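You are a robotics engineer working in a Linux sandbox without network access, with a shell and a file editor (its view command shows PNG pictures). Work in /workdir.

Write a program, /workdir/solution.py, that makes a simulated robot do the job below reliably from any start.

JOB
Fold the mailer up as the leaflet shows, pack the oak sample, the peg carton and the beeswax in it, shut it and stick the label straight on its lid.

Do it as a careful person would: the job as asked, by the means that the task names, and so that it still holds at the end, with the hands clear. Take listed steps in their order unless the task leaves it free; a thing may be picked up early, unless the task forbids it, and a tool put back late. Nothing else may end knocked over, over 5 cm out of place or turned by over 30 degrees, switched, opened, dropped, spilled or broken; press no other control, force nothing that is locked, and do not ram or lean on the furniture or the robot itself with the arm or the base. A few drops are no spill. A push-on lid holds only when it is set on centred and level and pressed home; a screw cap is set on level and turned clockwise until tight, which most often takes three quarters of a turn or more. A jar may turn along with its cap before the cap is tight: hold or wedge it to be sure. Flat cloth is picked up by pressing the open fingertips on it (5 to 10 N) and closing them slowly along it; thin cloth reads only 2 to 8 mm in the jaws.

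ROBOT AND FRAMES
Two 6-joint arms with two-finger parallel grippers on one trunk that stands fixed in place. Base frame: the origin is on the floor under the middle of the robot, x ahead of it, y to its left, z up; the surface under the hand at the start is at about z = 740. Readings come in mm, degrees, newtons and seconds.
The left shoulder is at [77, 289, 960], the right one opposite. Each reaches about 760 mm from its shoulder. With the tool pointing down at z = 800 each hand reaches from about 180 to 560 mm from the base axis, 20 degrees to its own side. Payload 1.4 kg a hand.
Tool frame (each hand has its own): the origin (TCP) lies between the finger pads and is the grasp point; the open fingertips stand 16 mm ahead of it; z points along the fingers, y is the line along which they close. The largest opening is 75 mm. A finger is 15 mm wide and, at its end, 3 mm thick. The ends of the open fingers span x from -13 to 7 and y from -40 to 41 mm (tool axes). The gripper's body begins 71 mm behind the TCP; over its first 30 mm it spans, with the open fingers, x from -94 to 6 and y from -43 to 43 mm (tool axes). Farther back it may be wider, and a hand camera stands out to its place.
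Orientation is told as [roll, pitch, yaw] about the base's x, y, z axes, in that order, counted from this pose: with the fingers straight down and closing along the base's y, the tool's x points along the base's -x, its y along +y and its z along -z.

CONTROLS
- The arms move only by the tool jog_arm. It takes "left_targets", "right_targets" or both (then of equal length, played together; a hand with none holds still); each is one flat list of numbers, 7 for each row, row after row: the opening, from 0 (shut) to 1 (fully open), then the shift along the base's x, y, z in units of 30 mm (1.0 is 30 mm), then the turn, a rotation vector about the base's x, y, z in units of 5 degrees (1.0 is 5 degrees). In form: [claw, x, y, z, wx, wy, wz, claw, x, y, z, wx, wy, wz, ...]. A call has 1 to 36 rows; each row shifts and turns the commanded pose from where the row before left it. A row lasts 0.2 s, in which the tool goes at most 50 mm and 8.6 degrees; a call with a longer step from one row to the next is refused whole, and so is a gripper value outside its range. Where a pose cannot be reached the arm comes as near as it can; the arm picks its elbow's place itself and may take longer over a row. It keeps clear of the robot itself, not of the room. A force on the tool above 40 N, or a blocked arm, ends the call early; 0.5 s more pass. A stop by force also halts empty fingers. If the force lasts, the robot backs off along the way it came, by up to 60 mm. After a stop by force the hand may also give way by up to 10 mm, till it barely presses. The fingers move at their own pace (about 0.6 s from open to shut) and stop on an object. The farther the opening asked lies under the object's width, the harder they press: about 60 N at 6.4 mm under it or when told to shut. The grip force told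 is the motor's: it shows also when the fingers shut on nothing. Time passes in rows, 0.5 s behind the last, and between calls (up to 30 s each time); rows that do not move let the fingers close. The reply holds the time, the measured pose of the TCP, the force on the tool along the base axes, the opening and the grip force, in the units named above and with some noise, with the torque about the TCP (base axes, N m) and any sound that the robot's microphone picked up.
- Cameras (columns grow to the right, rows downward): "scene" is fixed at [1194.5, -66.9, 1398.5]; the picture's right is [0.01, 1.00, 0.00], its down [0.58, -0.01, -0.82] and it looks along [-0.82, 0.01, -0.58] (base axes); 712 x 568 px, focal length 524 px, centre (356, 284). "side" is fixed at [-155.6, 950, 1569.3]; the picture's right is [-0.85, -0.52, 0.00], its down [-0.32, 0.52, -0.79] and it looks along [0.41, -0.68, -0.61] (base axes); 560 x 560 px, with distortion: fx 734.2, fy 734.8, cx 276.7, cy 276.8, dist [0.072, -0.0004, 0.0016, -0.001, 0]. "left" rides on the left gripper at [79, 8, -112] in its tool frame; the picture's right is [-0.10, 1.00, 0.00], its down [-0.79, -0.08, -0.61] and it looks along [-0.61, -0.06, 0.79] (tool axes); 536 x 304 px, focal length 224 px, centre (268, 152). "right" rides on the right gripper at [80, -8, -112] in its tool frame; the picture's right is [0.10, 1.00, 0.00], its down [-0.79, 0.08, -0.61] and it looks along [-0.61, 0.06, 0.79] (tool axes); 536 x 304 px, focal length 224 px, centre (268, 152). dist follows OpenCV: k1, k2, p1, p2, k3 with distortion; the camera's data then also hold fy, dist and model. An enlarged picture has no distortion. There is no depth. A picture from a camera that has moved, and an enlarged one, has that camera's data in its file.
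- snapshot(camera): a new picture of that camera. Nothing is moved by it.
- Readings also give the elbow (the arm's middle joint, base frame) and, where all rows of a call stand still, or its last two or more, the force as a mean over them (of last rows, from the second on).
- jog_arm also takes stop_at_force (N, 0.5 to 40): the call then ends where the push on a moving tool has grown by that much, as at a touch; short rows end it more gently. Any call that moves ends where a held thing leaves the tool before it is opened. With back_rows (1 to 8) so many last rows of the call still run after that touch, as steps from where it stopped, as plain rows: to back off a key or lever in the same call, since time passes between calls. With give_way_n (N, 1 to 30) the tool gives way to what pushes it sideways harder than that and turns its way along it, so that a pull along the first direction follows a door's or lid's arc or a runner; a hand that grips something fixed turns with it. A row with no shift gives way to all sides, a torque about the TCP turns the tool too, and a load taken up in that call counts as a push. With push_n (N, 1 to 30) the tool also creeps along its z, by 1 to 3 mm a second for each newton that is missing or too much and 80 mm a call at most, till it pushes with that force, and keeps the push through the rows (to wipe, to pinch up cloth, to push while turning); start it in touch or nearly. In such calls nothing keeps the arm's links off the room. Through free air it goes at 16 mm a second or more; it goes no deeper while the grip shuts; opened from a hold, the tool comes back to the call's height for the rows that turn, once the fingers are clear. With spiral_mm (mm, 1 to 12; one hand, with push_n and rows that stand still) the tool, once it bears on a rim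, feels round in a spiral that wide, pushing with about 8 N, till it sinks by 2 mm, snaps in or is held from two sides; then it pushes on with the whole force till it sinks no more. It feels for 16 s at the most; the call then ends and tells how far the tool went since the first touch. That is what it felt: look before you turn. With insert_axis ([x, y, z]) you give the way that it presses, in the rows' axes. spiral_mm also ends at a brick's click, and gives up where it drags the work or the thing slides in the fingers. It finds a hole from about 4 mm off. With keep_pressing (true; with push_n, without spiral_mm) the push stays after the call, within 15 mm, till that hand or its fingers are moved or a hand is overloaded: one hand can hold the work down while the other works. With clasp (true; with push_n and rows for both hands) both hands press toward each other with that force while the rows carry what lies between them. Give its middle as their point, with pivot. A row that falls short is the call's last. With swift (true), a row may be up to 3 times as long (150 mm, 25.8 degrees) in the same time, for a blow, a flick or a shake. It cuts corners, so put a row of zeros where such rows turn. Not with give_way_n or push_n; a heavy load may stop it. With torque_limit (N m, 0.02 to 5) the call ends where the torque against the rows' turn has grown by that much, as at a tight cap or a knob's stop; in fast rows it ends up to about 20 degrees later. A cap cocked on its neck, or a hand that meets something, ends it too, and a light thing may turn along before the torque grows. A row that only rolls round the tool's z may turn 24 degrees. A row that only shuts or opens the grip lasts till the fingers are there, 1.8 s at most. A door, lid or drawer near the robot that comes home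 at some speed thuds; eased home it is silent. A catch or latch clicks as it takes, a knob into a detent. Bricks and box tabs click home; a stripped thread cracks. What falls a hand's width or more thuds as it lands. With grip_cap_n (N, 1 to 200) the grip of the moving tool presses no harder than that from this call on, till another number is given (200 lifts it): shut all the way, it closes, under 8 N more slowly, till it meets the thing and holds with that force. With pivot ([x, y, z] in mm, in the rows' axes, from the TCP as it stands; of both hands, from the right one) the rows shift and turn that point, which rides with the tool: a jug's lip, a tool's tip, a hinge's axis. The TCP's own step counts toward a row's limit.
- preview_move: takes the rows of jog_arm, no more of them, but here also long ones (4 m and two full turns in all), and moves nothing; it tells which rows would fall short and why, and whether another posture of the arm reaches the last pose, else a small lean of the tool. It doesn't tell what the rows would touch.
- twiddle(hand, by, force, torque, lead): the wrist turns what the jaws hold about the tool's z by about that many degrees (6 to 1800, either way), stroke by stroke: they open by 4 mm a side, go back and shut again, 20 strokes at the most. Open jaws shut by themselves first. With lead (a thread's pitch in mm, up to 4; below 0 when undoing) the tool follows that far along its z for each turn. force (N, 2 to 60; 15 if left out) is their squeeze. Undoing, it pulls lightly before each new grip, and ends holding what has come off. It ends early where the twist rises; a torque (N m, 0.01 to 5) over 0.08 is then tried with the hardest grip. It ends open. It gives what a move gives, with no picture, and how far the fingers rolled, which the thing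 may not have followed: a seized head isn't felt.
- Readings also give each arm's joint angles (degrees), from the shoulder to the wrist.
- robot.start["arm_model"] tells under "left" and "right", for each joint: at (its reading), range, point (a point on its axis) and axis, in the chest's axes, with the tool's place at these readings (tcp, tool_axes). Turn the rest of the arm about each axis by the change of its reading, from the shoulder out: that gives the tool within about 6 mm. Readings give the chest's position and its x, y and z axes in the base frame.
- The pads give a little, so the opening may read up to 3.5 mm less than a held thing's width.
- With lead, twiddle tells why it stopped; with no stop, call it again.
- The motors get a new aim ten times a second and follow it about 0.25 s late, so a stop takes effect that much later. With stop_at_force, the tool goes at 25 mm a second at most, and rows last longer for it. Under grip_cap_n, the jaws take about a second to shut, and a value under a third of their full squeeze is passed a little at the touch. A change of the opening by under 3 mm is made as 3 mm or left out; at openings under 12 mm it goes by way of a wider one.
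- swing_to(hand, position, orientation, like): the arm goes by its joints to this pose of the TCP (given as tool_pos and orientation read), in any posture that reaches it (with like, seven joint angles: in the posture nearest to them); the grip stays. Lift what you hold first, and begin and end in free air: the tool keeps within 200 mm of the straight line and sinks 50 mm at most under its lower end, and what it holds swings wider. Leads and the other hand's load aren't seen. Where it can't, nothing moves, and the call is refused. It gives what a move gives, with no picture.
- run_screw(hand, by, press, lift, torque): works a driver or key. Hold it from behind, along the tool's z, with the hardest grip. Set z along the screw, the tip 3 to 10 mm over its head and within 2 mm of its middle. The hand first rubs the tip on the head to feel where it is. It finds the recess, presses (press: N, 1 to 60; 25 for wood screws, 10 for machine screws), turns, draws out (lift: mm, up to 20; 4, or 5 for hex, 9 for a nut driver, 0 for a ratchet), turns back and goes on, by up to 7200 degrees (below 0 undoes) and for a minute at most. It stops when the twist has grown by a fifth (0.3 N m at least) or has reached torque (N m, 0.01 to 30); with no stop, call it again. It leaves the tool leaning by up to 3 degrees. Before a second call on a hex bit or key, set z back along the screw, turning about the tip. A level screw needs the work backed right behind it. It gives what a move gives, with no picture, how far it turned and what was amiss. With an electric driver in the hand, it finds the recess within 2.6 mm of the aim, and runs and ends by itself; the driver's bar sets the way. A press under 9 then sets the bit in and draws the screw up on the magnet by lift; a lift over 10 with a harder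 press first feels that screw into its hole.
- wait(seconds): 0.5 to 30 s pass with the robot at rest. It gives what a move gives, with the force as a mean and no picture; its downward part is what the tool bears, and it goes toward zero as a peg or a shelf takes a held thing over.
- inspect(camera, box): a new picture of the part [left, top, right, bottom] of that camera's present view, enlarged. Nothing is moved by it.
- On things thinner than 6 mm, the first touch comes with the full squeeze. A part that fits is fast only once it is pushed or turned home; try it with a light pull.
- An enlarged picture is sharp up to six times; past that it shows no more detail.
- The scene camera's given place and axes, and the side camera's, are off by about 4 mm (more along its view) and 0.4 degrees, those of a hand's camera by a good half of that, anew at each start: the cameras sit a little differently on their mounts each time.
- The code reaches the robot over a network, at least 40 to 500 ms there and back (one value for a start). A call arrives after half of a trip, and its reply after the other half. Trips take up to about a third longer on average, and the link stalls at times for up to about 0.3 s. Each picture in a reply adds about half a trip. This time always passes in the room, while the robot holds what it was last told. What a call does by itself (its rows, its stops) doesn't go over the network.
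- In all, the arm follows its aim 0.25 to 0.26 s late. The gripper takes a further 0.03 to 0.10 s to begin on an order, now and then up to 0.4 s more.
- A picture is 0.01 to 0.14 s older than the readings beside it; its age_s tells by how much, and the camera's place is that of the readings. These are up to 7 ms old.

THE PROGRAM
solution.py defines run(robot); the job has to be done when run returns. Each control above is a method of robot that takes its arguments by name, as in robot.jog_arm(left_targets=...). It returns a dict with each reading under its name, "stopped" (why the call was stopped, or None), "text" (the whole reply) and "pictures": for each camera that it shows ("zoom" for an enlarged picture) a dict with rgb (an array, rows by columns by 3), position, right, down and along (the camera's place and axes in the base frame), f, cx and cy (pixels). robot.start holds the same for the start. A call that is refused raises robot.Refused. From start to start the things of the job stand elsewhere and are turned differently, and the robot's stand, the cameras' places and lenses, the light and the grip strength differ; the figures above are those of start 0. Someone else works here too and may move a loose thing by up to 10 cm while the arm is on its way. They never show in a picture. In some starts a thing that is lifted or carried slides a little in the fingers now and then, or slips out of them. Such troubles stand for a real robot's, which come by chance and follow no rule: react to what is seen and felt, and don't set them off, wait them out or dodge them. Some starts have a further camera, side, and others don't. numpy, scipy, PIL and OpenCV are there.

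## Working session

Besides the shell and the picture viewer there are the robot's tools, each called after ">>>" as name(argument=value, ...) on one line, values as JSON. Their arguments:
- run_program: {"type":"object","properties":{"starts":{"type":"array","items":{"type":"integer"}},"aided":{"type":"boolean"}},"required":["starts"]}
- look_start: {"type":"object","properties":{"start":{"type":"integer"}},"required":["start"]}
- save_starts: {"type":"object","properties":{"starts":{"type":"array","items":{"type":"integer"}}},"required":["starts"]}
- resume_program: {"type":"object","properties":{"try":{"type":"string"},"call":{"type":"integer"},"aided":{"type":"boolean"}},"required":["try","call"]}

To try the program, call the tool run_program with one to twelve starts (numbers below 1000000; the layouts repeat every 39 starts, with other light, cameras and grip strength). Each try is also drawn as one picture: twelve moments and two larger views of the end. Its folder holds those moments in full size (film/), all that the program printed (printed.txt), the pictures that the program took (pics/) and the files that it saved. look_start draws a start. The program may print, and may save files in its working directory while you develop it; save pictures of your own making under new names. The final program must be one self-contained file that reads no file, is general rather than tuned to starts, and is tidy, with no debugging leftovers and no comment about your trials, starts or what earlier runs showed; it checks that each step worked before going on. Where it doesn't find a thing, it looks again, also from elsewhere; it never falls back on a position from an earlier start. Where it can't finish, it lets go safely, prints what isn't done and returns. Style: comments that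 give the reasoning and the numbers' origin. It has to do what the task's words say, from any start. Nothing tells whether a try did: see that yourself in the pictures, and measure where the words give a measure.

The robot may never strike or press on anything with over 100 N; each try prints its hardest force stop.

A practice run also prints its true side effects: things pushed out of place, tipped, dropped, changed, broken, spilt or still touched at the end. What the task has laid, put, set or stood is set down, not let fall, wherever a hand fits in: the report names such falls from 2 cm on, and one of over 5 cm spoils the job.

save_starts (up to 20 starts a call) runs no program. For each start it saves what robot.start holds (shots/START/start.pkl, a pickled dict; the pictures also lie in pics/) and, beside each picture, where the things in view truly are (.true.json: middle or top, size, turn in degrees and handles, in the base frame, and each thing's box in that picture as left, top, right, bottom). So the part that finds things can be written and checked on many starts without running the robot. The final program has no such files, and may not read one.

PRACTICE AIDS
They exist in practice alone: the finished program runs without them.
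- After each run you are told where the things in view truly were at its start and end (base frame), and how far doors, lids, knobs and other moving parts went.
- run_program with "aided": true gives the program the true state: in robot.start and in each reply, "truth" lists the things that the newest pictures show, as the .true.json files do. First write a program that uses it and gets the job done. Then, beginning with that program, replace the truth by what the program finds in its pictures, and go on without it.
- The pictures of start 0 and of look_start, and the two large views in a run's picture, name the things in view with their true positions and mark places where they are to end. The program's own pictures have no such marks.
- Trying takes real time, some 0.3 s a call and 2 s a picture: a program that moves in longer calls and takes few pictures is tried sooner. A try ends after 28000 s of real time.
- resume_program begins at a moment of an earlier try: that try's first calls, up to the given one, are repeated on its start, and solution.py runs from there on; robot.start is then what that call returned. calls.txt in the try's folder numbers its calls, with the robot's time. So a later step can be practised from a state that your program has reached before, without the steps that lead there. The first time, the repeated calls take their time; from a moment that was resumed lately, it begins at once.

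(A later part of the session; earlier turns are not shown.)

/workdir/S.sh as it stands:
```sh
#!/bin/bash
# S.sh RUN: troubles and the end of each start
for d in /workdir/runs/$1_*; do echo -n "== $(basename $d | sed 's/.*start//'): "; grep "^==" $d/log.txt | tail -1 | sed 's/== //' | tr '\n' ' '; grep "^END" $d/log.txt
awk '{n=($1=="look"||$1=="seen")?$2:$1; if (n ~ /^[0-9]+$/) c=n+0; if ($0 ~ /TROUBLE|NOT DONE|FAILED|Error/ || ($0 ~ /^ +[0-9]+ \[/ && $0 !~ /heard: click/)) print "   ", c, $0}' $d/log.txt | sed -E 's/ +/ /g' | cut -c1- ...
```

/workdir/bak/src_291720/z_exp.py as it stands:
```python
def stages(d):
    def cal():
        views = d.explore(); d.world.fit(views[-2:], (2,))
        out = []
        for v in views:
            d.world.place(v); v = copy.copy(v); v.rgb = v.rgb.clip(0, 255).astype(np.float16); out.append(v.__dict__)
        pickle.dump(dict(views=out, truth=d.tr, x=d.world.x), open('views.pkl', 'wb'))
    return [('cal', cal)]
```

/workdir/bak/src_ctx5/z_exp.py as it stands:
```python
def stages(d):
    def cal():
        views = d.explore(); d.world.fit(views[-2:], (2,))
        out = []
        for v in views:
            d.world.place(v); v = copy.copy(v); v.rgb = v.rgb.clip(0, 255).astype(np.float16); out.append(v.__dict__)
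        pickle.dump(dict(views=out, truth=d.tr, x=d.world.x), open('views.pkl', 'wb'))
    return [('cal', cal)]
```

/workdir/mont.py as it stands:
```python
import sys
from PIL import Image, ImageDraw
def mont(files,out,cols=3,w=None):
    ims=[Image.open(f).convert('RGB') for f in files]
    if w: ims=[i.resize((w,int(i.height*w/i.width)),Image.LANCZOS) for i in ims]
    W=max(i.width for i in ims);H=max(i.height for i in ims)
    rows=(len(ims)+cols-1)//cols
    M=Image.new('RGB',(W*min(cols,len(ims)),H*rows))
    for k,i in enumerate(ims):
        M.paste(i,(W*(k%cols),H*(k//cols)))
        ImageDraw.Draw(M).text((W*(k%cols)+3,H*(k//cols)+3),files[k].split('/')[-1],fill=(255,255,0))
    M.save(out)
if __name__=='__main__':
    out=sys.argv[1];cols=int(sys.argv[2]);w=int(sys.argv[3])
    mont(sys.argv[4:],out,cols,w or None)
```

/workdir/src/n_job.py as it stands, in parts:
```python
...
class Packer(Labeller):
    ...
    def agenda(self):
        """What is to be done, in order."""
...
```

```bash
cd /workdir && ls && wc -l src/*.py && cat src/z_exp.py && ./S.sh 060 | cut -c1-220 | head -80
```

```text
L.sh
P.sh
S.sh
__pycache__
bak
body.py
bx.sh
caps.py
capsfit.py
ckpt
dv.py
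ed.py
fake.py
lg.sh
lib0.py
mk.sh
mont.py
old
ov.py
pics
plan.py
runs
shots
sl.sh
solution.py
src
start0
t1.py
t10.py
t11.py
t12.py
t13.py
t14.py
t15.py
t16.py
t17.py
t18.py
t19.py
t2.py
t20.py
t21.py
t22.py
t23.py
t24.py
t25.py
t26.py
t27.py
t28.py
t29.py
t3.py
t30.py
t31.py
t32.py
t33.py
t34.py
t35.py
t36.py
t37.py
t38.py
t40.py
t41.py
t42.py
t43.py
t44.py
t45.py
t46.py
t47.py
t5.py
t6.py
t7.py
t8.py
t9.py
tmp
tools.py
z_old.py
z_prev.py
   215 src/a_geo.py
   211 src/b_see.py
   151 src/c_world.py
   237 src/d_move.py
   156 src/e_work.py
   157 src/f_find.py
   251 src/g_room.py
   134 src/h_carry.py
   115 src/i_push.py
   313 src/j_fold.py
   156 src/k_shut.py
   148 src/l_label.py
    95 src/m_plan.py
   154 src/n_job.py
    98 src/y_dev.py
     8 src/z_exp.py
  2599 total
def stages(d):
    if NUMBER == 71:
        first = d.squeeze_side; count = []
        def fail(hand):
            if count or hand == 'left': return first(hand)
            count.append(1); d.press(hand, aim((88.5, -19, 31), -90, (0, -8), 32), rest=3); d.move(hand, aim((89.7, -34, 114), -90, (0, -8), 32))
        d.squeeze_side = fail
    return d.agenda()
== 0: fold the left front ear done at call 219 t=304 END 269 387.4 cpu 16 wall 505 MB 220
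 235 235 ['left hand out of reach, approached as far as the arm can: row 13 (row 13: the arm would meet the other arm; short by 9.0 mm and 0.0 degrees
 235 TROUBLE crease the right flap a pose was out of reach
 236 236 ['left hand out of reach, approached as far as the arm can: row 1 (row 1: the arm would meet the other arm; short by 10.0 mm and 0.0 degrees)
 244 244 ['left hand out of reach, approached as far as the arm can: row 13 (row 13: the arm would meet the other arm; short by 5.0 mm and 0.0 degrees
 244 TROUBLE crease the right flap a pose was out of reach
 245 245 ['left hand out of reach, approached as far as the arm can: row 1 (row 1: the arm would meet the other arm; short by 8.0 mm and 1.0 degrees)'
 253 253 ['left hand out of reach, approached as far as the arm can: row 14 (row 14: the arm would meet the other arm; short by 3.0 mm and 0.0 degrees
== 1: crease the front wall done at call 348 t=495 END 718 1123.3 cpu 35 wall 1747 MB 222
 481 TROUBLE raise the walls and roll the right side the mailer has been moved
 512 TROUBLE raise the walls and roll the right side the card is not in the jaws
 630 630 ['stopped in row 15 (right hand): the force on the tool passed its limit at 44 N (the readings are from after the stop); the commanded pose i
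 630 TROUBLE raise the walls and roll the right side stopped in row 15 (right hand): the force on the tool passed its limit at 44 N (the readings are 
 631 631 [('stops so far', '1, the hardest at 44 N')]
 632 632 [('stops so far', '1, the hardest at 44 N')]
 633 633 [('stops so far', '1, the hardest at 44 N')]
== 10: crease the front wall done at call 327 t=488 END 488 773.7 cpu 28 wall 1150 MB 303
 52 52 ['stopped in row 21 (left hand): the held thing left the tool; the commanded pose is now the measured one', ('stopped in row 21 (left hand)', '
 52 TROUBLE make room stopped in row 21 (left hand): the held thing left the tool; the commanded pose is now the measured one
 430 430 ['stopped in row 2 (right hand): the held thing left the tool; the commanded pose is now the measured one', ('stopped in row 2 (right hand)',
 441 441 ['stopped in row 5 (right hand): the held thing left the tool; the commanded pose is now the measured one', ('stopped in row 5 (right hand)',
 443 TROUBLE raise the walls and roll the right side the mailer has been moved
 456 TROUBLE raise the walls and roll the right side the card is not in the jaws
 469 TROUBLE raise the walls and roll the right side the card is not in the jaws
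== 12: crease the front wall done at call 387 t=547 END 621 925.3 cpu 39 wall 1459 MB 265
 489 TROUBLE raise the walls and roll the right side the mailer has been moved
 537 537 ['stopped in row 5 (right hand): the held thing left the tool; the commanded pose is now the measured one', ('stopped in row 5 (right hand)',
 545 545 ["right hand out of reach, approached as far as the arm can: row 2 (row 2: the arm would meet the robot's body; short by 16.0 mm and 1.0 degr
 545 TROUBLE raise the walls and roll the right side a pose was out of reach
 548 548 ["right hand out of reach, approached as far as the arm can: row 1 (row 1: the arm would meet the robot's body; short by 8.0 mm and 1.0 degre
 585 585 ["right hand out of reach, approached as far as the arm can: row 12 (row 12: the arm would meet the robot's body; short by 5.0 mm and 2.0 deg
 585 TROUBLE raise the walls and roll the right side a pose was out of reach
== 2: bring the box done at call 536 t=804 END 576 832.5 cpu 62 wall 1351 MB 301
 57 57 ['stopped in row 6 (left hand): the held thing left the tool; the commanded pose is now the measured one', ('stopped in row 6 (left hand)', 'th
 57 TROUBLE make room stopped in row 6 (left hand): the held thing left the tool; the commanded pose is now the measured one
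 438 TROUBLE raise the walls and roll the right side the mailer has been moved
 463 TROUBLE roll the left side the mailer does not look as it should
 523 TROUBLE roll the left side the mailer does not look as it should
 538 TROUBLE pack the mailer does not look as it should
 548 TROUBLE pack the mailer does not look as it should
== 20: stick the label done at call 638 t=1234 END 638 1233.9 cpu 33 wall 1837 MB 305
 583 NOT DONE shut the lid
== 36: crease the front wall done at call 305 t=448 END 448 695.1 cpu 26 wall 1093 MB 296
 406 TROUBLE raise the walls and roll the right side the mailer has been moved
 419 TROUBLE raise the walls and roll the right side the card is not in the jaws
 430 TROUBLE raise the walls and roll the right side the card is not in the jaws
 441 TROUBLE raise the walls and roll the right side the card is not in the jaws
 448 FAILED raise the walls and roll the right side could not raise the walls and roll the right side
== 4: crease the front wall done at call 276 t=435 END 664 1165.6 cpu 36 wall 1860 MB 304
 397 TROUBLE raise the walls and roll the right side the right tabs did not click home
 438 TROUBLE raise the walls and roll the right side the mailer has been moved
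 544 TROUBLE raise the walls and roll the right side the mailer has been moved
 654 654 ['the right forearm leant on something, up to 14 N', 'stopped in row 13 (right hand): the arm was blocked (hand on something outside); the co
 654 TROUBLE raise the walls and roll the right side stopped in row 13 (right hand): the arm was blocked (hand on something outside); the commanded po
 655 655 [('stops so far', 1)]
 656 656 [('stops so far', 1)]
== 6: fold the left wing done at call 547 t=817 END 627 933.9 cpu 48 wall 1489 MB 262
 556 NOT DONE crease the tuck flap
 570 TROUBLE crease the tuck flap the card is not in the jaws
 605 TROUBLE crease the tuck flap the card is not in the jaws
 618 TROUBLE crease the tuck flap the mailer does not look as it should
 627 FAILED crease the tuck flap could not crease the tuck flap
== 71: stick the label done at call 720 t=1093 END 720 1092.6 cpu 33 wall 1693 MB 294
```

```bash
cd /workdir && cat src/j_fold.py
```

```text
# ---------------------------------------------------------------- folding

TOWARD = {"back": 1, "front": -1}


# A point on the cut edge of each panel that has to come up off the table.
EDGES = {"back ear": (144, 88), "front ear": (144, -88), "outer": (235.3, 0)}


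# A step is done when its crease is past `least` degrees; after a mishap, the creases may be anywhere in `ranges`.
Step = namedtuple("Step", "what action crease least ranges")


def roll_ranges(hand):
    """A side flap is still straight, or it has been rolled and has sprung back more or less."""
    states = [(angle, 0, 0) for angle in range(0, 61, 5)] + [(angle,) * 3 for angle in range(30, 91, 5)]
    return {(f"{hand} outer", f"{hand} top", f"{hand} inner"): np.array(states)}


class Folder(Pusher):
    def pad(self, hand, crease, angle, overlap, along=0.0, across=0.0):
        """The outer finger's pad on the cut edge of an ear or side flap; from 35 degrees on it slips down behind it."""
        frame = self.panel(hand, "right " + crease, {"right " + crease: angle})
        lean = np.interp(angle, (10, 60), (18 if crease == "outer" else 8, 27))
        overlap = np.interp(angle, (35, 70), (overlap, 10))
        return hooked(frame, EDGES[crease], -X, -90, (lean, 0), (0, -16, 16.3), overlap, along, across, 32)

    def take_edge(self, hand, ear):
        """Brings the pad to bear on the edge, as low as the table lets it. Returns how far it reaches under the edge."""
        rest = self.angle(f"{hand} {ear}")
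        overlap = np.clip(apply(self.panel(hand, "right " + ear), (*EDGES[ear], 0))[2], 0, 10)
        on = self.pad(hand, ear, rest, overlap)
        clear, down = on.moved(shift(overlap / 2 - 0.5)).but(40), -3 * Z * (overlap < 10)
        self.move(hand, clear.moved(shift(z=5)), speed=80, within=1)
        self.press(hand, clear.but(force=down), speed=30, rest=1)
        self.press(hand, on.but(force=down / 3 - 3.5 * X), speed=30, rest=1); self.show("edge", hand)
        return rest, overlap

    def fold_ear(self, hand, ear):
        """Folds an ear flat on its wall, from where it springs back upright. The pad's friction lifts a flat edge only
        till it pops over, at some 20 degrees; but the crease then keeps it a few mm up, and the pad gets a better hold."""
        name = f"{hand} {ear}"
        self.hold(OTHER[hand], *(((70, 37), 0, (30, -2)) if ear == "back ear" else ((76, -39), 0, (33, 2))))
        over = self.pad(hand, ear, 0, 0).but(40).moved(shift(4, 0, 25))
        self.move(hand, over.moved(shift(z=85)))
        for tries in range(8):
            self.move(hand, over)
            self.survey({name: (0, 100)}, 1, [hand])
            rest, overlap = self.take_edge(hand, ear)
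            top = 174 if overlap > 2.8 else 26 + 3 * tries
            path = [self.pad(hand, ear, a, overlap, np.interp(a, (30, 75), (3.5, 0)), 1.2) for a in steps(rest, top, 10)[1:]]
            self.press(hand, *path[:2], speed=50)
            self.press(hand, *path[2:], *[self.pad(hand, ear, top, 10, 0, 4)] * (top > 90), speed=70, rest=1); self.show("top", hand)
            if top < 90:
                self.move(hand, path[-1].but(40, NOTHING).moved(shift(14, 0, 5)))
                self.world.expect(name, rest + 3, 4)
                continue
            back = [self.pad(hand, ear, a, 10) for a in steps(top, 82, 25)]
            self.press(hand, *back, back[-1].moved(shift(15)), speed=170)
            self.move(hand, over.moved(shift(25, 0, 60)))
            self.world.expect(name, 93, 4)
            self.survey({name: (0, 100)}, 1, [hand])
            if self.angle(name) > 80:
                self.park(hand)
                return self.let_go(OTHER[hand])
        raise Hindered(f"the {name} did not come up")

    def crease_flap(self, hand):
        """A side flap is too stiff for the pad's friction. The other hand lifts the blank by the ear next to it, so
        that the pad gets well under the flap's edge, and sets it down again."""
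        other, ear = OTHER[hand], self.angle(f"{hand} front ear")

        def holding(angle, height=0.0, force=0.0):
            jaws = aim(apply(hinge("left front ear", angle), (-133, -100, CARD / 2)), -90, (angle - 90, 0), 0, -force * Z, (0, 0, 10))
            # The blank tips about its far corner, the line from the wing to the tuck flap, 377 mm from the ear.
            return jaws.moved(spin(unit((-71, 84, 0)), np.degrees(height / 377), (141, 214, 0)))

        self.stand_by(hand)
        self.pinch(other, holding(104).moved(shift(0.8 * (ear - 104))), 200)
        self.press(other, holding(112), holding(112, 40, -1), speed=80, rest=1); self.show("lifted", other)
        on = self.pad(hand, "outer", 17, 13).moved(shift(5))
        self.move(hand, on.but(44).moved(shift(6, 0, 50)), on.but(44).moved(shift(6)), within=2)
        self.press(hand, on.but(force=-3 * X), speed=40, rest=1); self.show("edge", hand)
        self.play({other: self.placed(other, [holding(112), holding(112, 0, 8)]),
                   hand: self.placed(hand, [self.pad(hand, "outer", 22, 13, 3, 1.2)])}, 50, 1); self.show("down", hand, other)
        self.press(hand, *[self.pad(hand, "outer", a, 13, np.interp(a, (30, 75), (3, 0)), 1.2) for a in steps(22, 60, 10)[1:]], speed=70, rest=1)
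        self.show("top", hand, other)
        back = [self.pad(hand, "outer", a, 13) for a in steps(60, 20)]
        self.press(hand, *back, back[-1].but(44).moved(shift(8)), speed=120)
        self.stand_by(hand)
        self.press(other, holding(102, 0, 4), speed=100)
        self.unpinch(other)
        self.park(hand)
        self.world.expect(f"{hand} outer", 24, 4)
        self.survey({f"{hand} outer": (0, 40), f"{hand} front ear": (80, 105)}, 8)

    def pinching(self, wall, angle, lean, width=0.0, press=0.0, turn=0.0):
        """The jaws round the corner of an ear; they push toward the wall's crease (`press`) and round it (`turn`)."""
        s = TOWARD[wall]
        point = apply(hinge(wall, angle), (88.5, s * 106, 44.5))
        radius = unit((point - (0, s * 59, CARD / 2)) * (0, 1, 1))
        return aim(point, -90, (0, lean), width, turn * np.cross(s * X, radius) - press * radius, (0, 0, 10))

    def raise_front(self, hand):
        """Sets the front wall upright by its ear. The lid leaves no room to turn the hand with it, so the ear turns
        between jaws that barely press."""
        rest = self.angle("front")

        def pinching(angle):
            turn = np.interp(angle, (rest - 10, 10 + 1.8 * rest), (0, 5.5))
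            return self.pinching("front", angle, np.interp(angle, (rest, 91), (-24, -12)), 0, 0, turn)

        self.pinch(hand, pinching(rest), 4)
        self.press(hand, *[pinching(a) for a in steps(rest, 95, 10)], speed=60); self.show("front", hand)
        self.press(hand, pinching(95).moved(shift(z=-6)).but(force=-12 * Z), rest=1); self.show("up", hand)
        self.world.expect("front", 90, 3)

    def stroke(self, hand, wall, last, lean):
        """Turns a wall on to `last` degrees by a firm grip on its ear, taken with the given lean, and keeps hold of it.
        The hand turns with the wall and presses down beside the crease, so that the blank needs no other hold."""
        first, s = self.angle(wall), TOWARD[wall]

        def turned(angle, force, torque=300.0):
            tool = self.pinching(wall, first, lean).moved(hinge(wall, angle - first)).tool
            return Aim(tool, 0, -force * Z, apply(inverse(tool), (88.5, s * (59 - torque / force), 0)))

        self.pinch(hand, self.pinching(wall, first, lean), 200)
        if self.arms[OTHER[hand]].aim.width == 0:
            self.press(hand, turned(first, 4, 150), speed=60)
            self.unpinch(OTHER[hand])
        self.press(hand, *[turned(a, np.interp(a, (30, 90), (4, 10))) for a in steps(first, last, 8)[1:]], speed=50, rest=1)
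        self.show(f"{wall} {last}", hand)
        self.world.expect(wall, last - 1, 2)
        self.survey({wall: (last - 15, last + 5)}, 8)

    def crease_front(self):
        if self.angle("front") < 20:
            self.stroke("right", "front", 33, -5)
        self.stroke("left", "front", 70, -16)
        self.stroke("right", "front", 94, -20)
        self.unpinch("right")
        self.world.expect("front", 45, 4)
        self.survey({"front": (20, 70)}, 6)

    def bend_lid_back(self, hand):
        def pushing(angle, force):
            frame = self.panel(hand, "lid", {"lid": angle})
            return touch(apply(frame, (68, 215, CARD)), -frame[:3, 2], -34, (16, -26), 0, -force * frame[:3, 2])

        near = pushing(0, 0).moved(shift(y=-20))
        self.move(hand, near.moved(shift(60, -30, 20)), near)
        self.press(hand, *[pushing(a, 2) for a in steps(0, -66)], speed=80, rest=1); self.show("bent", hand, OTHER[hand])
        self.press(hand, *[pushing(a, 0) for a in steps(-66, -15)], near, near.moved(shift(60, -30, 0)), speed=170)
        self.park(hand)
        self.world.expect("lid", -32, 4)
        self.survey({"lid": (-50, 5), "back": (50, 70)}, 6)

    def astride(self, tilt, force=0.0, height=66.7):
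        """The open fingers on the top edges of both ears, or with a tilt on the back one alone."""
        level = aim((88.5, 0, height), 0, (20, 0), 65, at=(-0.7, 0, 16.3))
        tilted = level.moved(spin(-X, tilt, (0, 35, height)))
        return Aim(tilted.tool, 65, -force * Z, (-0.7, -35 if tilt else -3, 16.3))

    def close_walls(self, hand):
        other = OTHER[hand]
        down = self.astride(9)
        self.move(other, down.moved(shift(20, -10, 50)), down.moved(shift(z=8)), within=1.5)
        self.press(other, down, self.astride(9, 16), speed=40, rest=1); self.show("landed", other)
        self.unpinch(hand); self.show("alone", other)
        self.survey({"back": (60, 95), "lid": (-60, 0)}, 4)
        self.raise_front(hand)
        self.press(other, self.astride(0, 22), speed=30, rest=1); self.show("both", other)
        self.unpinch(hand); self.show("alone", other)
        self.survey({"back": (60, 95), "front": (40, 95), "lid": (-60, 0)}, 4)

    def rolled(self, hand, outer, top, inner):
        return self.panel(hand, "right inner", {"right outer": outer, "right top": top, "right inner": inner})

    def curl(self, hand):
        """Takes a side flap up and over the ears with the back of the inner finger, which ends inside the box."""
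        def pushing(outer, top, inner, force):
            frame = self.rolled(hand, outer, top, inner)
            lean = blend(outer + top + inner - 90, (0, 66, 90, 180), (24, 20, 20, 0), (-6, -18, -18, -8))
            point = apply(frame, (np.interp(inner, (0, 90), (221, 211)), -19, 0))
            width = OPEN if top < 90 else (np.interp(inner, (60, 90), (101, 96)) - point[0]) / cos(lean[0])
            return touch(point, frame[:3, 2], -90, lean, width, force * frame[:3, 2], 1)

        def lifting(outer, force):
            width = np.interp(outer, (45, 90), (10, OPEN))
            return hooked(self.rolled(hand, outer, 0, 0), (235.3, -12), -X, -90, (24, -6), (0, width / 2 + 4.5, 16.3), 14,
                          force * np.interp(outer, (40, 75), (1.5, 0)), force, width)

        rest, bent = self.angle(f"{hand} outer"), self.angle(f"{hand} top") + self.angle(f"{hand} inner") - 90
        if bent < -50:
            near = lifting(rest, 0).moved(shift(8))
            self.move(hand, near.moved(shift(10, 0, 40)), near, within=2)
            self.press(hand, *[lifting(a, np.interp(a, (rest, 85), (0.5, 1.3))) for a in steps(rest, 90)], speed=70); self.show("upright", hand)
            self.press(hand, *[pushing(90, a, 0, 2.5) for a in steps(15, 90)], speed=70); self.show("level", hand)
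        else:
            # A roll that has sprung open would land on the ears, unless the outer finger first sets its wall upright.
            astride = pushing(90, 90, 0, 0).moved(shift(-4, 0, 6))
            path = [astride.but(force=-3 * X).moved(hinge("right outer", a - 90)) for a in steps(rest - 8, 90, 8)]
            near = path[0].but(force=NOTHING)
            self.move(hand, near.drawn_back(50).moved(shift(z=40)), near.drawn_back(50), near, within=2)
            self.press(hand, *path, speed=50); self.show("upright again", hand)
        self.press(hand, *[pushing(90, 90, a, 3) for a in steps(0, 45, 10)[1:]], speed=50); self.show("45", hand)
        self.press(hand, *[pushing(90, 90, a, np.interp(a, (45, 80), (3, 0))) for a in steps(45, 72, 10)[1:]], speed=50); self.show("72", hand)

    def squeeze_side(self, hand):
        """Shuts the jaws on the outer and inner wall, and then draws the inner one down till its tabs are in their slots."""
        def jaws(lean, height=31, down=3):
            return aim((88.5, -19, height), -90, (lean, -8), 0, -down * Z)

        # The tabs scrape on the floor. Rolling the squeezing hand outward draws the inner wall up by the 2 mm they need.
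        for lean, grip in ((0, 18), (13, 25), (13, 200), (0, 200), (18, 200), (0, 200), (8, 200), (0, 200)):
            self.press(hand, jaws(lean), rest=5, grip_cap_n=grip); self.show(f"pinched {lean}", hand)
            if self.arms[hand].width < 11:
                # The jaws make no small changes, so the light, sliding grip is reached by way of the hardest.
                self.press(hand, jaws(0), rest=2, grip_cap_n=200)
                self.press(hand, jaws(0), rest=3, grip_cap_n=8)
                self.press(hand, jaws(-5, 26, 18), speed=25, rest=2); self.show("drawn down", hand)
                if self.clicks:
                    break
                self.press(hand, jaws(0, 20, 0).but(16), jaws(0).but(16), grip_cap_n=200)
        self.press(hand, jaws(0, 20, 0).but(32), speed=100, rest=3, grip_cap_n=200); self.show("opened", hand)
        self.move(hand, aim((89.7, -19, 35), -90, (0, -8), 32), aim((89.7, -34, 114), -90, (0, -8), 32))

    def roll_side(self, hand):
        """Each of the two tabs clicks as it takes. Till then only friction holds the roll, and it may spring open."""
        (creases,) = roll_ranges(hand)
        for _ in range(4):
            self.clicks = 0
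            if self.angle(creases[0]) < 80:
                self.curl(hand)
            else:
                self.move(hand, *[aim((89.7, -19, z), -90, (0, -8), 32) for z in (110, 31)], within=2)
            self.squeeze_side(hand)
            for crease in creases:
                self.world.expect(crease, 90, 0.5)
            self.survey(() if self.clicks else roll_ranges(hand), 3, [hand])
            if self.angle(creases[0]) > 80:
                down = aim((87, 0, 72), -90, (0, -8), 0)
                self.move(hand, down.moved(shift(z=25)), down.moved(shift(z=7)), within=1.5)
                self.press(hand, down.but(force=-13 * Z), speed=30, rest=2); self.show("home", hand)
                self.press(hand, down, speed=100)
                if self.clicks:
                    for crease in creases:
                        self.world.expect(crease, 90, 0.5)
                    return self.park(hand)
                self.move(hand, down.moved(shift(10, -20, 50)).but(OPEN))
                self.survey(roll_ranges(hand), 3, [hand])
        raise Hindered(f"the {hand} tabs did not click home")

    def hold_side(self, hand):
        """The wall's top is right over the floor's edge; only a push toward the middle keeps the box from tipping."""
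        on = self.astride(0, 0, 73)
        self.move(hand, on.moved(shift(z=35)), on.moved(shift(z=7)), within=2)
        self.press(hand, on, on.but(force=(-6, 0, -22)), speed=60); self.show("holds", hand)

    def raise_walls(self):
        """Raises the back and front walls, and locks them with the right side's roll."""
        if self.angle("back") < 20:
            self.stroke("right", "back", 32, -6)
        self.stroke("left", "back", 63, -6)
        if self.angle("lid") > -22:
            self.bend_lid_back("right")
        self.stroke("right", "back", 94, -6)
        self.close_walls("right")
        self.roll_side("right")
        self.let_go("left")
        self.survey()

    def roll_left(self):
        self.hold_side("right")
        self.roll_side("left")
        self.let_go("right")
        self.survey()

    def drag(self, goal):
        """Takes the mailer to a lie by a rolled side wall, or else by an upright ear."""
        change, choices = lying(goal) @ inverse(self.world.floor()), []
        for hand in HANDS:
            if self.angle(f"{hand} inner") > 80:
                handles = [(aim((89.7, -19, 45), -90, (0, -8)), 12)]
            else:
                handles = [(self.pinching(wall, self.angle(wall), -5 - 0.3 * self.angle(wall)), CARD)
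                           for wall in TOWARD if self.angle(f"{hand} {wall} ear") > 80]
            for handle, thickness in handles:
                tool = self.placed(hand, [handle])[0].tool
                margin = self.hand_margins(hand, np.array([tool, change @ tool]), self.room.feeder(), 34).min()
                choices.append((min(margin, 1) + thickness / 50 + min(margin, 3) / 100, hand, handle, thickness))
        _, hand, handle, thickness = max(choices, key=lambda choice: choice[0])
        self.stand_by(OTHER[hand])
        self.pinch(hand, handle, 200 if thickness == CARD else 25, thickness)
        self.insist(hand, [self.arms[hand].aim.moved(change).but(force=-1 * Z)], speed=60); self.show("dragged", hand)
        self.world.reset(self.world.at["mailer"], goal, (3, 3, 1.5))
        self.unpinch(hand)
        self.park(*HANDS)
        self.survey((), 20)

    def ear_steps(self):
        return [Step(f"fold the {hand} {ear}", partial(self.fold_ear, hand, ear), f"{hand} {ear}", 80, {f"{hand} {ear}": (0, 100)})
                for hand in ("right", "left") for ear in ("back ear", "front ear")]

    def box_steps(self):
        return [*(Step(f"crease the {hand} flap", partial(self.crease_flap, hand), f"{hand} outer", 14, {f"{hand} outer": (0, 40)})
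                  for hand in ("right", "left")),
                Step("crease the front wall", self.crease_front, "front", 38, {"front": (0, 70)}),
                Step("raise the walls and roll the right side", self.raise_walls, "right inner", 80,
                     {"back": (0, 95), "front": (20, 95), "lid": (-50, 5), **roll_ranges("right")}),
                Step("roll the left side", self.roll_left, "left inner", 80, roll_ranges("left"))]
```

```bash
cd /workdir && cat > src/z_exp.py <<'E'
def stages(d):
    return d.agenda()
E
cat L.sh P.sh; ./L.sh 060 36 335 410 200
```

```text
#!/bin/bash
# L.sh RUN START FROM TO [width]: log lines between two calls
awk -v a=$3 -v b=$4 '{n=($1=="look"||$1=="seen")?$2:$1; if (n ~ /^[0-9]+$/) c=n+0; if (c>=a && c<=b) print}' /workdir/runs/$1_start$2/log.txt | sed -E 's/ +/ /g; s/\[ /[/g; s/\.0([],])/\1/g; s/ (lfe|rfe|lbe|rbe)=(9[0-5]|8[89])//g' | cut -c1-${5:-210}
#!/bin/bash
# P.sh RUN START CALL... : montage of the pictures taken at those calls -> tmp/m.png
python3 - "$@" <<'F'
import sys,glob,re
from mont import mont
d=f'/workdir/runs/{sys.argv[1]}_start{sys.argv[2]}'
L=[l.split() for l in open(d+'/calls.txt') if l[0].isdigit()]
shots=[int(l[0]) for l in L if l[3] in('snapshot','inspect')]
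fs=[f for f in sorted(glob.glob(d+'/pics/*.png'),key=lambda f:int(f.split('/')[-1].split('_')[0])) if not f.split('/')[-1].startswith('000')]
assert len(fs)==len(shots),(len(fs),len(shots))
sel=[fs[shots.index(int(n))] for n in sys.argv[3:]]
mont(sel,'/workdir/tmp/m.png',2 if len(sel)<5 else 3,536 if len(sel)<5 else 450)
F
338 t=508 back 94: r [88 25 -2] err[-1 -4 -2] w2.0 g53 F[-1 6 9] M=391,-8,742,-83,0 row=18 bw=92 low=16
 look 340 160/267 [387.1 -9.8 -82.7] fr=49 ba=94 li=-35 ro=20 lo=16 | M=390,-8,742,-83,0 row=18 bw=92 low=16
345 t=515 landed: l [-91 31 64] err[-3 -4 -3] w64.4 g0 F[2 1 17] M=390,-8,741,-83,0 row=18 low=16 bw=92
349 t=522 alone: l [-92 31 63] err[-3 -4 -3] w64.4 g0 F[0 1 17] M=390,-8,741,-83,0 low=16 bw=92 row=18
 look 351 235/364 [387.3 -9. -82.5] fr=49 ba=92 li=-33 ro=20 lo=16 | M=390,-8,741,-83,0 low=16 bw=92 row=18
354 t=530 pinched: r [89 -60 65] err[0 -2 -1] w2.6 g8 F[-1 1 0] M=390,-9,742,-83,0 low=16 row=18 fw=48
355 t=532 front: r [91 -8 44] err[3 4 0] w3.0 g5 F[2 -7 4] M=392,-9,741,-81,0 row=18 low=16 fw=89
356 t=533 up: r [90 -9 40] err[1 3 1] w3.0 g6 F[2 0 13] M=392,-9,741,-81,0 row=18 low=16 fw=91
357 t=535 both: l [-91 -1 65] err[-2 -4 -2] w64.4 g0 F[1 2 18] M=392,-9,741,-81,0 row=18 low=16 fw=91
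361 t=542 alone: l [-91 0 65] err[-2 -3 -2] w64.4 g0 F[2 2 18] M=392,-9,742,-81,0 low=16 fw=91 bw=92
 look 363 223/326 [389. -9.5 -81.1] fr=91 ba=92 li=-32 ro=20 lo=16 | M=392,-9,742,-81,0 low=16 fw=91 bw=92
368 t=553 upright: r [91 -10 133] err[-4 2 3] w74.9 g0 F[1 6 -1] M=392,-9,743,-81,1 riw=7 rwt=7 low=16 row=83
369 t=556 level: r [36 -17 77] err[1 2 2] w71.0 g0 F[2 1 5] M=392,-9,741,-81,0 rwt=67 riw=23 row=90 low=16
370 t=557 45: r [55 -16 40] err[6 3 0] w49.5 g1 F[2 -5 3] M=392,-9,741,-81,0 row=89 riw=68 rwt=75 low=16 fw=90
371 t=558 72: r [66 -16 33] err[-3 3 3] w25.4 g1 F[2 -5 2] M=392,-9,741,-81,0 riw=82 row=89 rwt=77 lbe=87 low=16 fw=90
372 t=560 pinched 0: r [86 -17 30] err[-3 2 -1] w13.9 g15 F[4 -5 3] M=392,-9,741,-81,0 riw=101 row=90 rwt=72 lbe=87 low=16
373 t=563 pinched 13: r [86 -17 31] err[-2 2 0] w14.2 g28 F[-8 6 2] M=392,-9,741,-81,0 riw=114 row=90 rwt=59 lbe=87 low=16
374 t=565 pinched 13: r [87 -17 31] err[-2 2 0] w14.2 g53 F[-9 5 0] M=392,-9,741,-81,0 riw=115 row=90 rwt=59 lbe=87 low=16
375 t=567 pinched 0: r [88 -17 30] err[0 2 -1] w8.2 g52 F[4 -5 1] M=392,-9,741,-81,0 riw=109 row=90 rwt=71 lbe=87 low=16
378 t=572 drawn down: r [88 -18 25] err[0 1 -1] w10.2 g10 F[2 -1 17] M=392,-9,741,-81,0 riw=109 row=90 rwt=71 lbe=87 low=16
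380 t=577 pinched 18: r [101 -26 22] err[12 -7 -9] w14.2 g53 F[-10 6 1] M=390,-24,742,-81,0 row=90 riw=124 rwt=50 lbe=84 lfe=84 low=14 fw=90
381 t=580 pinched 0: r [101 -26 27] err[13 -7 -4] w8.2 g52 F[5 -6 2] M=390,-24,745,-81,2 row=90 riw=115 rwt=64 lbe=84 lfe=84 low=14
384 t=584 drawn down: r [102 -28 19] err[13 -9 -7] w11.9 g12 F[7 -3 16] M=390,-23,741,-81,0 row=90 riw=115 rwt=65 lfe=85 lbe=84 low=14
386 t=588 pinched 8: r [101 -32 11] err[13 -13 -20] w9.2 g53 F[-8 6 -3] M=388,-23,743,-82,1 row=90 riw=116 lfe=87 lbe=84 rwt=64 low=14
389 t=594 drawn down: r [101 -32 8] err[13 -13 -18] w10.6 g12 F[7 -4 10] M=389,-23,743,-82,1 row=90 riw=113 lbe=83 lfe=86 rwt=67 low=14 fw=88
391 t=597 pinched 0: r [99 -32 23] err[11 -13 -8] w8.9 g53 F[-1 0 1] M=389,-22,750,-82,5 row=90 riw=117 lbe=83 lfe=87 rwt=63 low=13
394 t=602 drawn down: r [100 -33 6] err[12 -14 -20] w10.2 g11 F[6 -3 9] M=389,-22,743,-82,1 row=90 riw=116 lbe=83 lfe=87 rwt=64 low=13 fw=88
396 t=605 opened: r [91 -23 21] err[3 -4 1] w31.7 g0 F[0 -1 3] M=390,-21,750,-81,5 row=89 riw=105 rwt=59 lbe=83 lfe=87 low=13 fw=88
 look 398 24/259 [390.3 -11.3 -81.2] fr=91 ba=92 li=-32 ro=74 rt=75 ri=75 lo=16 | M=379,-40,791,-81,30 row=89 riw=105 lbe=83 rwt=53 low=30 fw=88
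 look 398 66/277 [397.2 -22.1 -66.8] fr=91 ba=92 li=-32 ro=80 rt=80 ri=80 lo=16 | M=379,-40,791,-81,30 row=89 riw=105 lbe=83 rwt=53 low=30 fw=88
 look 398 80/295 [397.4 -22.9 -66.9] fr=91 ba=92 li=-32 ro=92 rt=90 ri=90 lo=16 | M=379,-40,791,-81,30 row=89 riw=105 lbe=83 rwt=53 low=30 fw=88
403 t=614 home: r [106 -20 55] err[19 -20 -17] w22.4 g47 F[5 -3 9] M=409,-52,772,-67,18 row=89 riw=104 lbe=59 rwt=66 low=18
 look 406 6/269 [397.3 -22.6 -66.9] fr=91 ba=92 li=-32 ro=45 rt=45 ri=45 lo=16 | M=411,-47,742,-56,1 low=14 lbe=71 riw=66 rfe=83 rwt=34 row=52 fw=52
 look 406 9/178 [373.1 -53.7 -67.5] fr=91 ba=92 li=-32 ro=45 rt=45 ri=45 lo=16 | M=411,-47,742,-56,1 low=14 lbe=71 riw=66 rfe=83 rwt=34 row=52 fw=52
 look 406 18/141 [385.9 -58.2 -63.8] fr=91 ba=92 li=-32 ro=51 rt=50 ri=50 lo=16 | M=411,-47,742,-56,1 low=14 lbe=71 riw=66 rfe=83 rwt=34 row=52 fw=52
 look 406 35/204 [401.7 -69.2 -60.7] fr=91 ba=92 li=-32 ro=64 rt=65 ri=65 lo=16 | M=411,-47,742,-56,1 low=14 lbe=71 riw=66 rfe=83 rwt=34 row=52 fw=52
TROUBLE raise the walls and roll the right side the mailer has been moved
```

```bash
cd /workdir && ./L.sh 060 20 330 425 200
```

```text
333 t=631 back 94: r [90 28 -1] err[1 -1 -1] w2.2 g55 F[-1 5 7] M=404,-5,742,-87,0 row=18 bw=92 low=20
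 look 335 146/286 [400.4 -6.9 -88. ] fr=50 ba=96 li=-34 ro=19 lo=22 | M=404,-5,742,-88,0 row=18 bw=92 fw=50
338 t=638 landed: l [-92 31 63] err[-3 -4 -4] w64.8 g0 F[0 1 18] M=404,-5,741,-88,0 row=18 low=20 bw=92
342 t=646 alone: l [-92 31 63] err[-3 -4 -4] w64.8 g0 F[0 1 18] M=404,-5,741,-88,0 low=20 bw=92 row=18
 look 344 198/344 [402.1 -5.7 -87.4] fr=50 ba=94 li=-34 ro=19 lo=22 | M=404,-5,741,-88,0 low=20 bw=92 row=18
348 t=657 pinched: r [89 -57 65] err[1 0 0] w3.1 g4 F[-1 2 -1] M=404,-5,741,-88,0 low=20 row=18 fw=50
349 t=660 front: r [92 -6 45] err[4 6 1] w2.8 g4 F[3 -12 4] M=406,-6,741,-87,0 row=18 low=20 fw=88
350 t=661 up: r [91 -10 40] err[3 2 1] w3.1 g4 F[2 2 11] M=406,-6,741,-86,0 row=18 low=20 fw=87
351 t=663 both: l [-93 -3 63] err[-4 -6 -4] w64.8 g0 F[2 5 21] M=406,-6,741,-86,0 row=18 low=20 fw=87
355 t=671 alone: l [-93 -3 63] err[-5 -6 -4] w64.8 g0 F[1 4 20] M=406,-6,742,-86,0 low=20 fw=87 bw=87
 look 357 164/330 [402.6 -3. -86.1] fr=88 ba=92 li=-36 ro=19 lo=22 | M=406,-6,742,-86,0 low=20 fw=87 bw=87
360 t=682 upright: r [93 -13 130] err[-2 -1 0] w75.0 g0 F[1 -2 -1] M=406,-6,743,-86,1 riw=6 rwt=7 low=20 row=85
361 t=685 level: r [42 -19 73] err[7 0 -3] w71.0 g0 F[1 1 3] M=405,-6,741,-87,0 rwt=85 riw=12 row=90 lfe=85 lbe=87 low=20 fw=88
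362 t=687 45: r [57 -19 43] err[7 0 2] w49.6 g0 F[1 -5 2] M=405,-6,741,-87,0 riw=37 row=90 rwt=98 lfe=85 lbe=87 low=20 fw=88
363 t=689 72: r [69 -18 36] err[0 1 6] w27.9 g0 F[3 -5 3] M=405,-6,741,-87,0 riw=56 row=90 rwt=98 lfe=85 lbe=87 low=20 fw=88
364 t=691 pinched 0: r [87 -19 34] err[-1 0 3] w21.7 g15 F[3 -4 3] M=405,-6,742,-87,0 riw=64 row=89 rwt=98 lfe=85 lbe=87 low=20 fw=88
365 t=694 pinched 13: r [91 -18 35] err[3 1 4] w14.9 g26 F[-3 4 5] M=405,-6,741,-87,0 riw=98 row=89 rwt=74 lfe=85 lbe=87 low=20 fw=88
366 t=696 pinched 13: r [92 -18 35] err[3 1 4] w14.6 g54 F[-2 6 5] M=405,-6,741,-87,0 riw=98 row=89 rwt=74 lfe=85 lbe=87 low=20 fw=88
367 t=698 pinched 0: r [93 -19 35] err[4 0 4] w8.4 g55 F[3 -1 5] M=405,-6,742,-87,0 riw=107 row=90 rwt=74 lfe=84 lbe=87 low=20 fw=88
 370 ['heard: click, click', ('heard', 'click, click')]
370 t=704 drawn down: r [94 -22 15] err[5 -3 -11] w11.5 g8 F[4 0 13] M=405,-6,741,-87,0 row=90 riw=100 rwt=80 lfe=84 lbe=87 low=20 fw=88
371 t=706 opened: r [92 -25 17] err[3 -6 -3] w32.5 g0 F[-3 4 -2] M=405,-6,742,-87,0 riw=100 row=90 rwt=80 lfe=83 lbe=87 low=20 fw=88
 look 373 159/269 [404.9 -7.1 -86. ] fr=88 ba=92 li=-36 ro=90 rt=90 ri=90 lo=22 | M=405,-6,742,-87,0 lfe=83 lbe=87 rwt=80 low=20 riw=100 row=90
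375 t=713 home: r [88 -2 74] err[1 -2 2] w0.0 g37 F[0 -1 14] M=405,-6,741,-87,0 rwt=86 riw=93 row=90 lfe=83 lbe=86 low=20
 look 381 212/435 [404.9 -8.5 -86.6] fr=88 ba=92 li=-36 ro=90 rt=90 ri=90 lo=22 | M=405,-6,741,-87,0 rwt=86 low=20 row=90 lfe=85 riw=93
== raise the walls and roll the right side done at call 382 t=724
386 t=731 holds: r [86 1 72] err[-2 -2 -1] w65.1 g0 F[7 -2 23] M=405,-6,741,-87,0 rwt=86 row=90 riw=93 bw=86 fw=88
388 t=738 upright: l [-91 -9 131] err[3 3 1] w74.7 g0 F[-2 -5 0] M=405,-6,741,-87,0 rwt=86 liw=7 row=90 riw=93 lwt=7 low=85
389 t=741 level: l [-38 -19 69] err[-3 0 -6] w70.7 g0 F[-3 0 4] M=405,-6,741,-87,0 rwt=86 lwt=86 liw=12 low=90 row=90 riw=93
390 t=743 45: l [-55 -19 39] err[-5 0 -2] w49.9 g0 F[-3 -3 3] M=405,-6,741,-87,0 rwt=86 low=89 liw=40 lwt=98 row=90 riw=93
391 t=745 72: l [-67 -18 34] err[2 1 3] w25.4 g1 F[-4 -4 2] M=405,-6,741,-87,0 rwt=86 liw=59 low=89 lwt=98 row=90 riw=93
392 t=747 pinched 0: l [-84 -18 31] err[4 1 0] w21.7 g14 F[-5 -4 3] M=405,-6,741,-87,0 rwt=86 liw=65 low=89 lwt=97 row=90 riw=93
393 t=750 pinched 13: l [-88 -18 32] err[0 1 1] w15.2 g26 F[4 2 4] M=405,-6,741,-87,0 rwt=86 liw=99 low=89 lwt=74 row=90 riw=93
394 t=752 pinched 13: l [-89 -18 32] err[0 1 1] w14.9 g55 F[4 4 5] M=405,-6,741,-87,0 rwt=86 liw=99 low=89 lwt=74 row=90 riw=93
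395 t=754 pinched 0: l [-90 -19 32] err[-2 0 1] w8.7 g42 F[-3 -1 3] M=405,-5,741,-87,0 rwt=86 liw=105 low=90 lwt=75 row=90 riw=93
 398 ['heard: click, click', ('heard', 'click, click')]
398 t=760 drawn down: l [-92 -21 15] err[-3 -2 -11] w11.8 g7 F[-2 1 11] M=405,-5,741,-87,0 rwt=86 low=90 liw=100 lwt=80 row=90 riw=93
399 t=762 opened: l [-96 -24 12] err[-7 -5 -8] w31.9 g0 F[3 3 -2] M=405,-5,741,-87,0 rwt=86 low=90 liw=99 lwt=80 row=90 riw=93
 look 401 169/322 [405. -5.6 -86.7] fr=88 ba=92 li=-36 ro=90 rt=90 ri=90 lo=90 lt=90 li=90 | M=405,-5,741,-87,0 rwt=86 row=90 riw=93 lwt=80 liw=99 low=90
405 t=771 home: l [-91 -6 71] err[-4 -6 -1] w0.0 g42 F[1 -2 17] M=405,-5,741,-87,0 rwt=86 lwt=80 row=90 riw=93 liw=99 low=90
 look 411 151/491 [404. -5.8 -86.3] fr=88 ba=92 li=-36 ro=90 rt=90 ri=90 lo=90 lt=90 li=90 | M=405,-5,741,-87,0 rwt=86 lwt=80 row=90 riw=93 low=90
== roll the left side done at call 412 t=783
== bring the box done at call 413 t=784
 look 415 150/487 [403.9 -5.5 -86.2] fr=88 ba=92 li=-36 ro=90 rt=90 ri=90 lo=90 lt=90 li=90 | M=405,-5,741,-87,0 rwt=86 lwt=80 row=90 riw=93 low=90
 seen 418 oak sample 0.53 522+397j 97 err -3.6 1.4 -0.7 z=748 tilt=0
 seen 420 oak sample 0.49 523+396j 97 err -2.9 0.2 -0.6 z=748 tilt=0
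422 t=802 gripped: l [-395 144 2] err[-2 -1 -3] w51.5 g16 F[0 -2 2] M=405,-5,741,-87,0 rwt=86 row=90 riw=93
```

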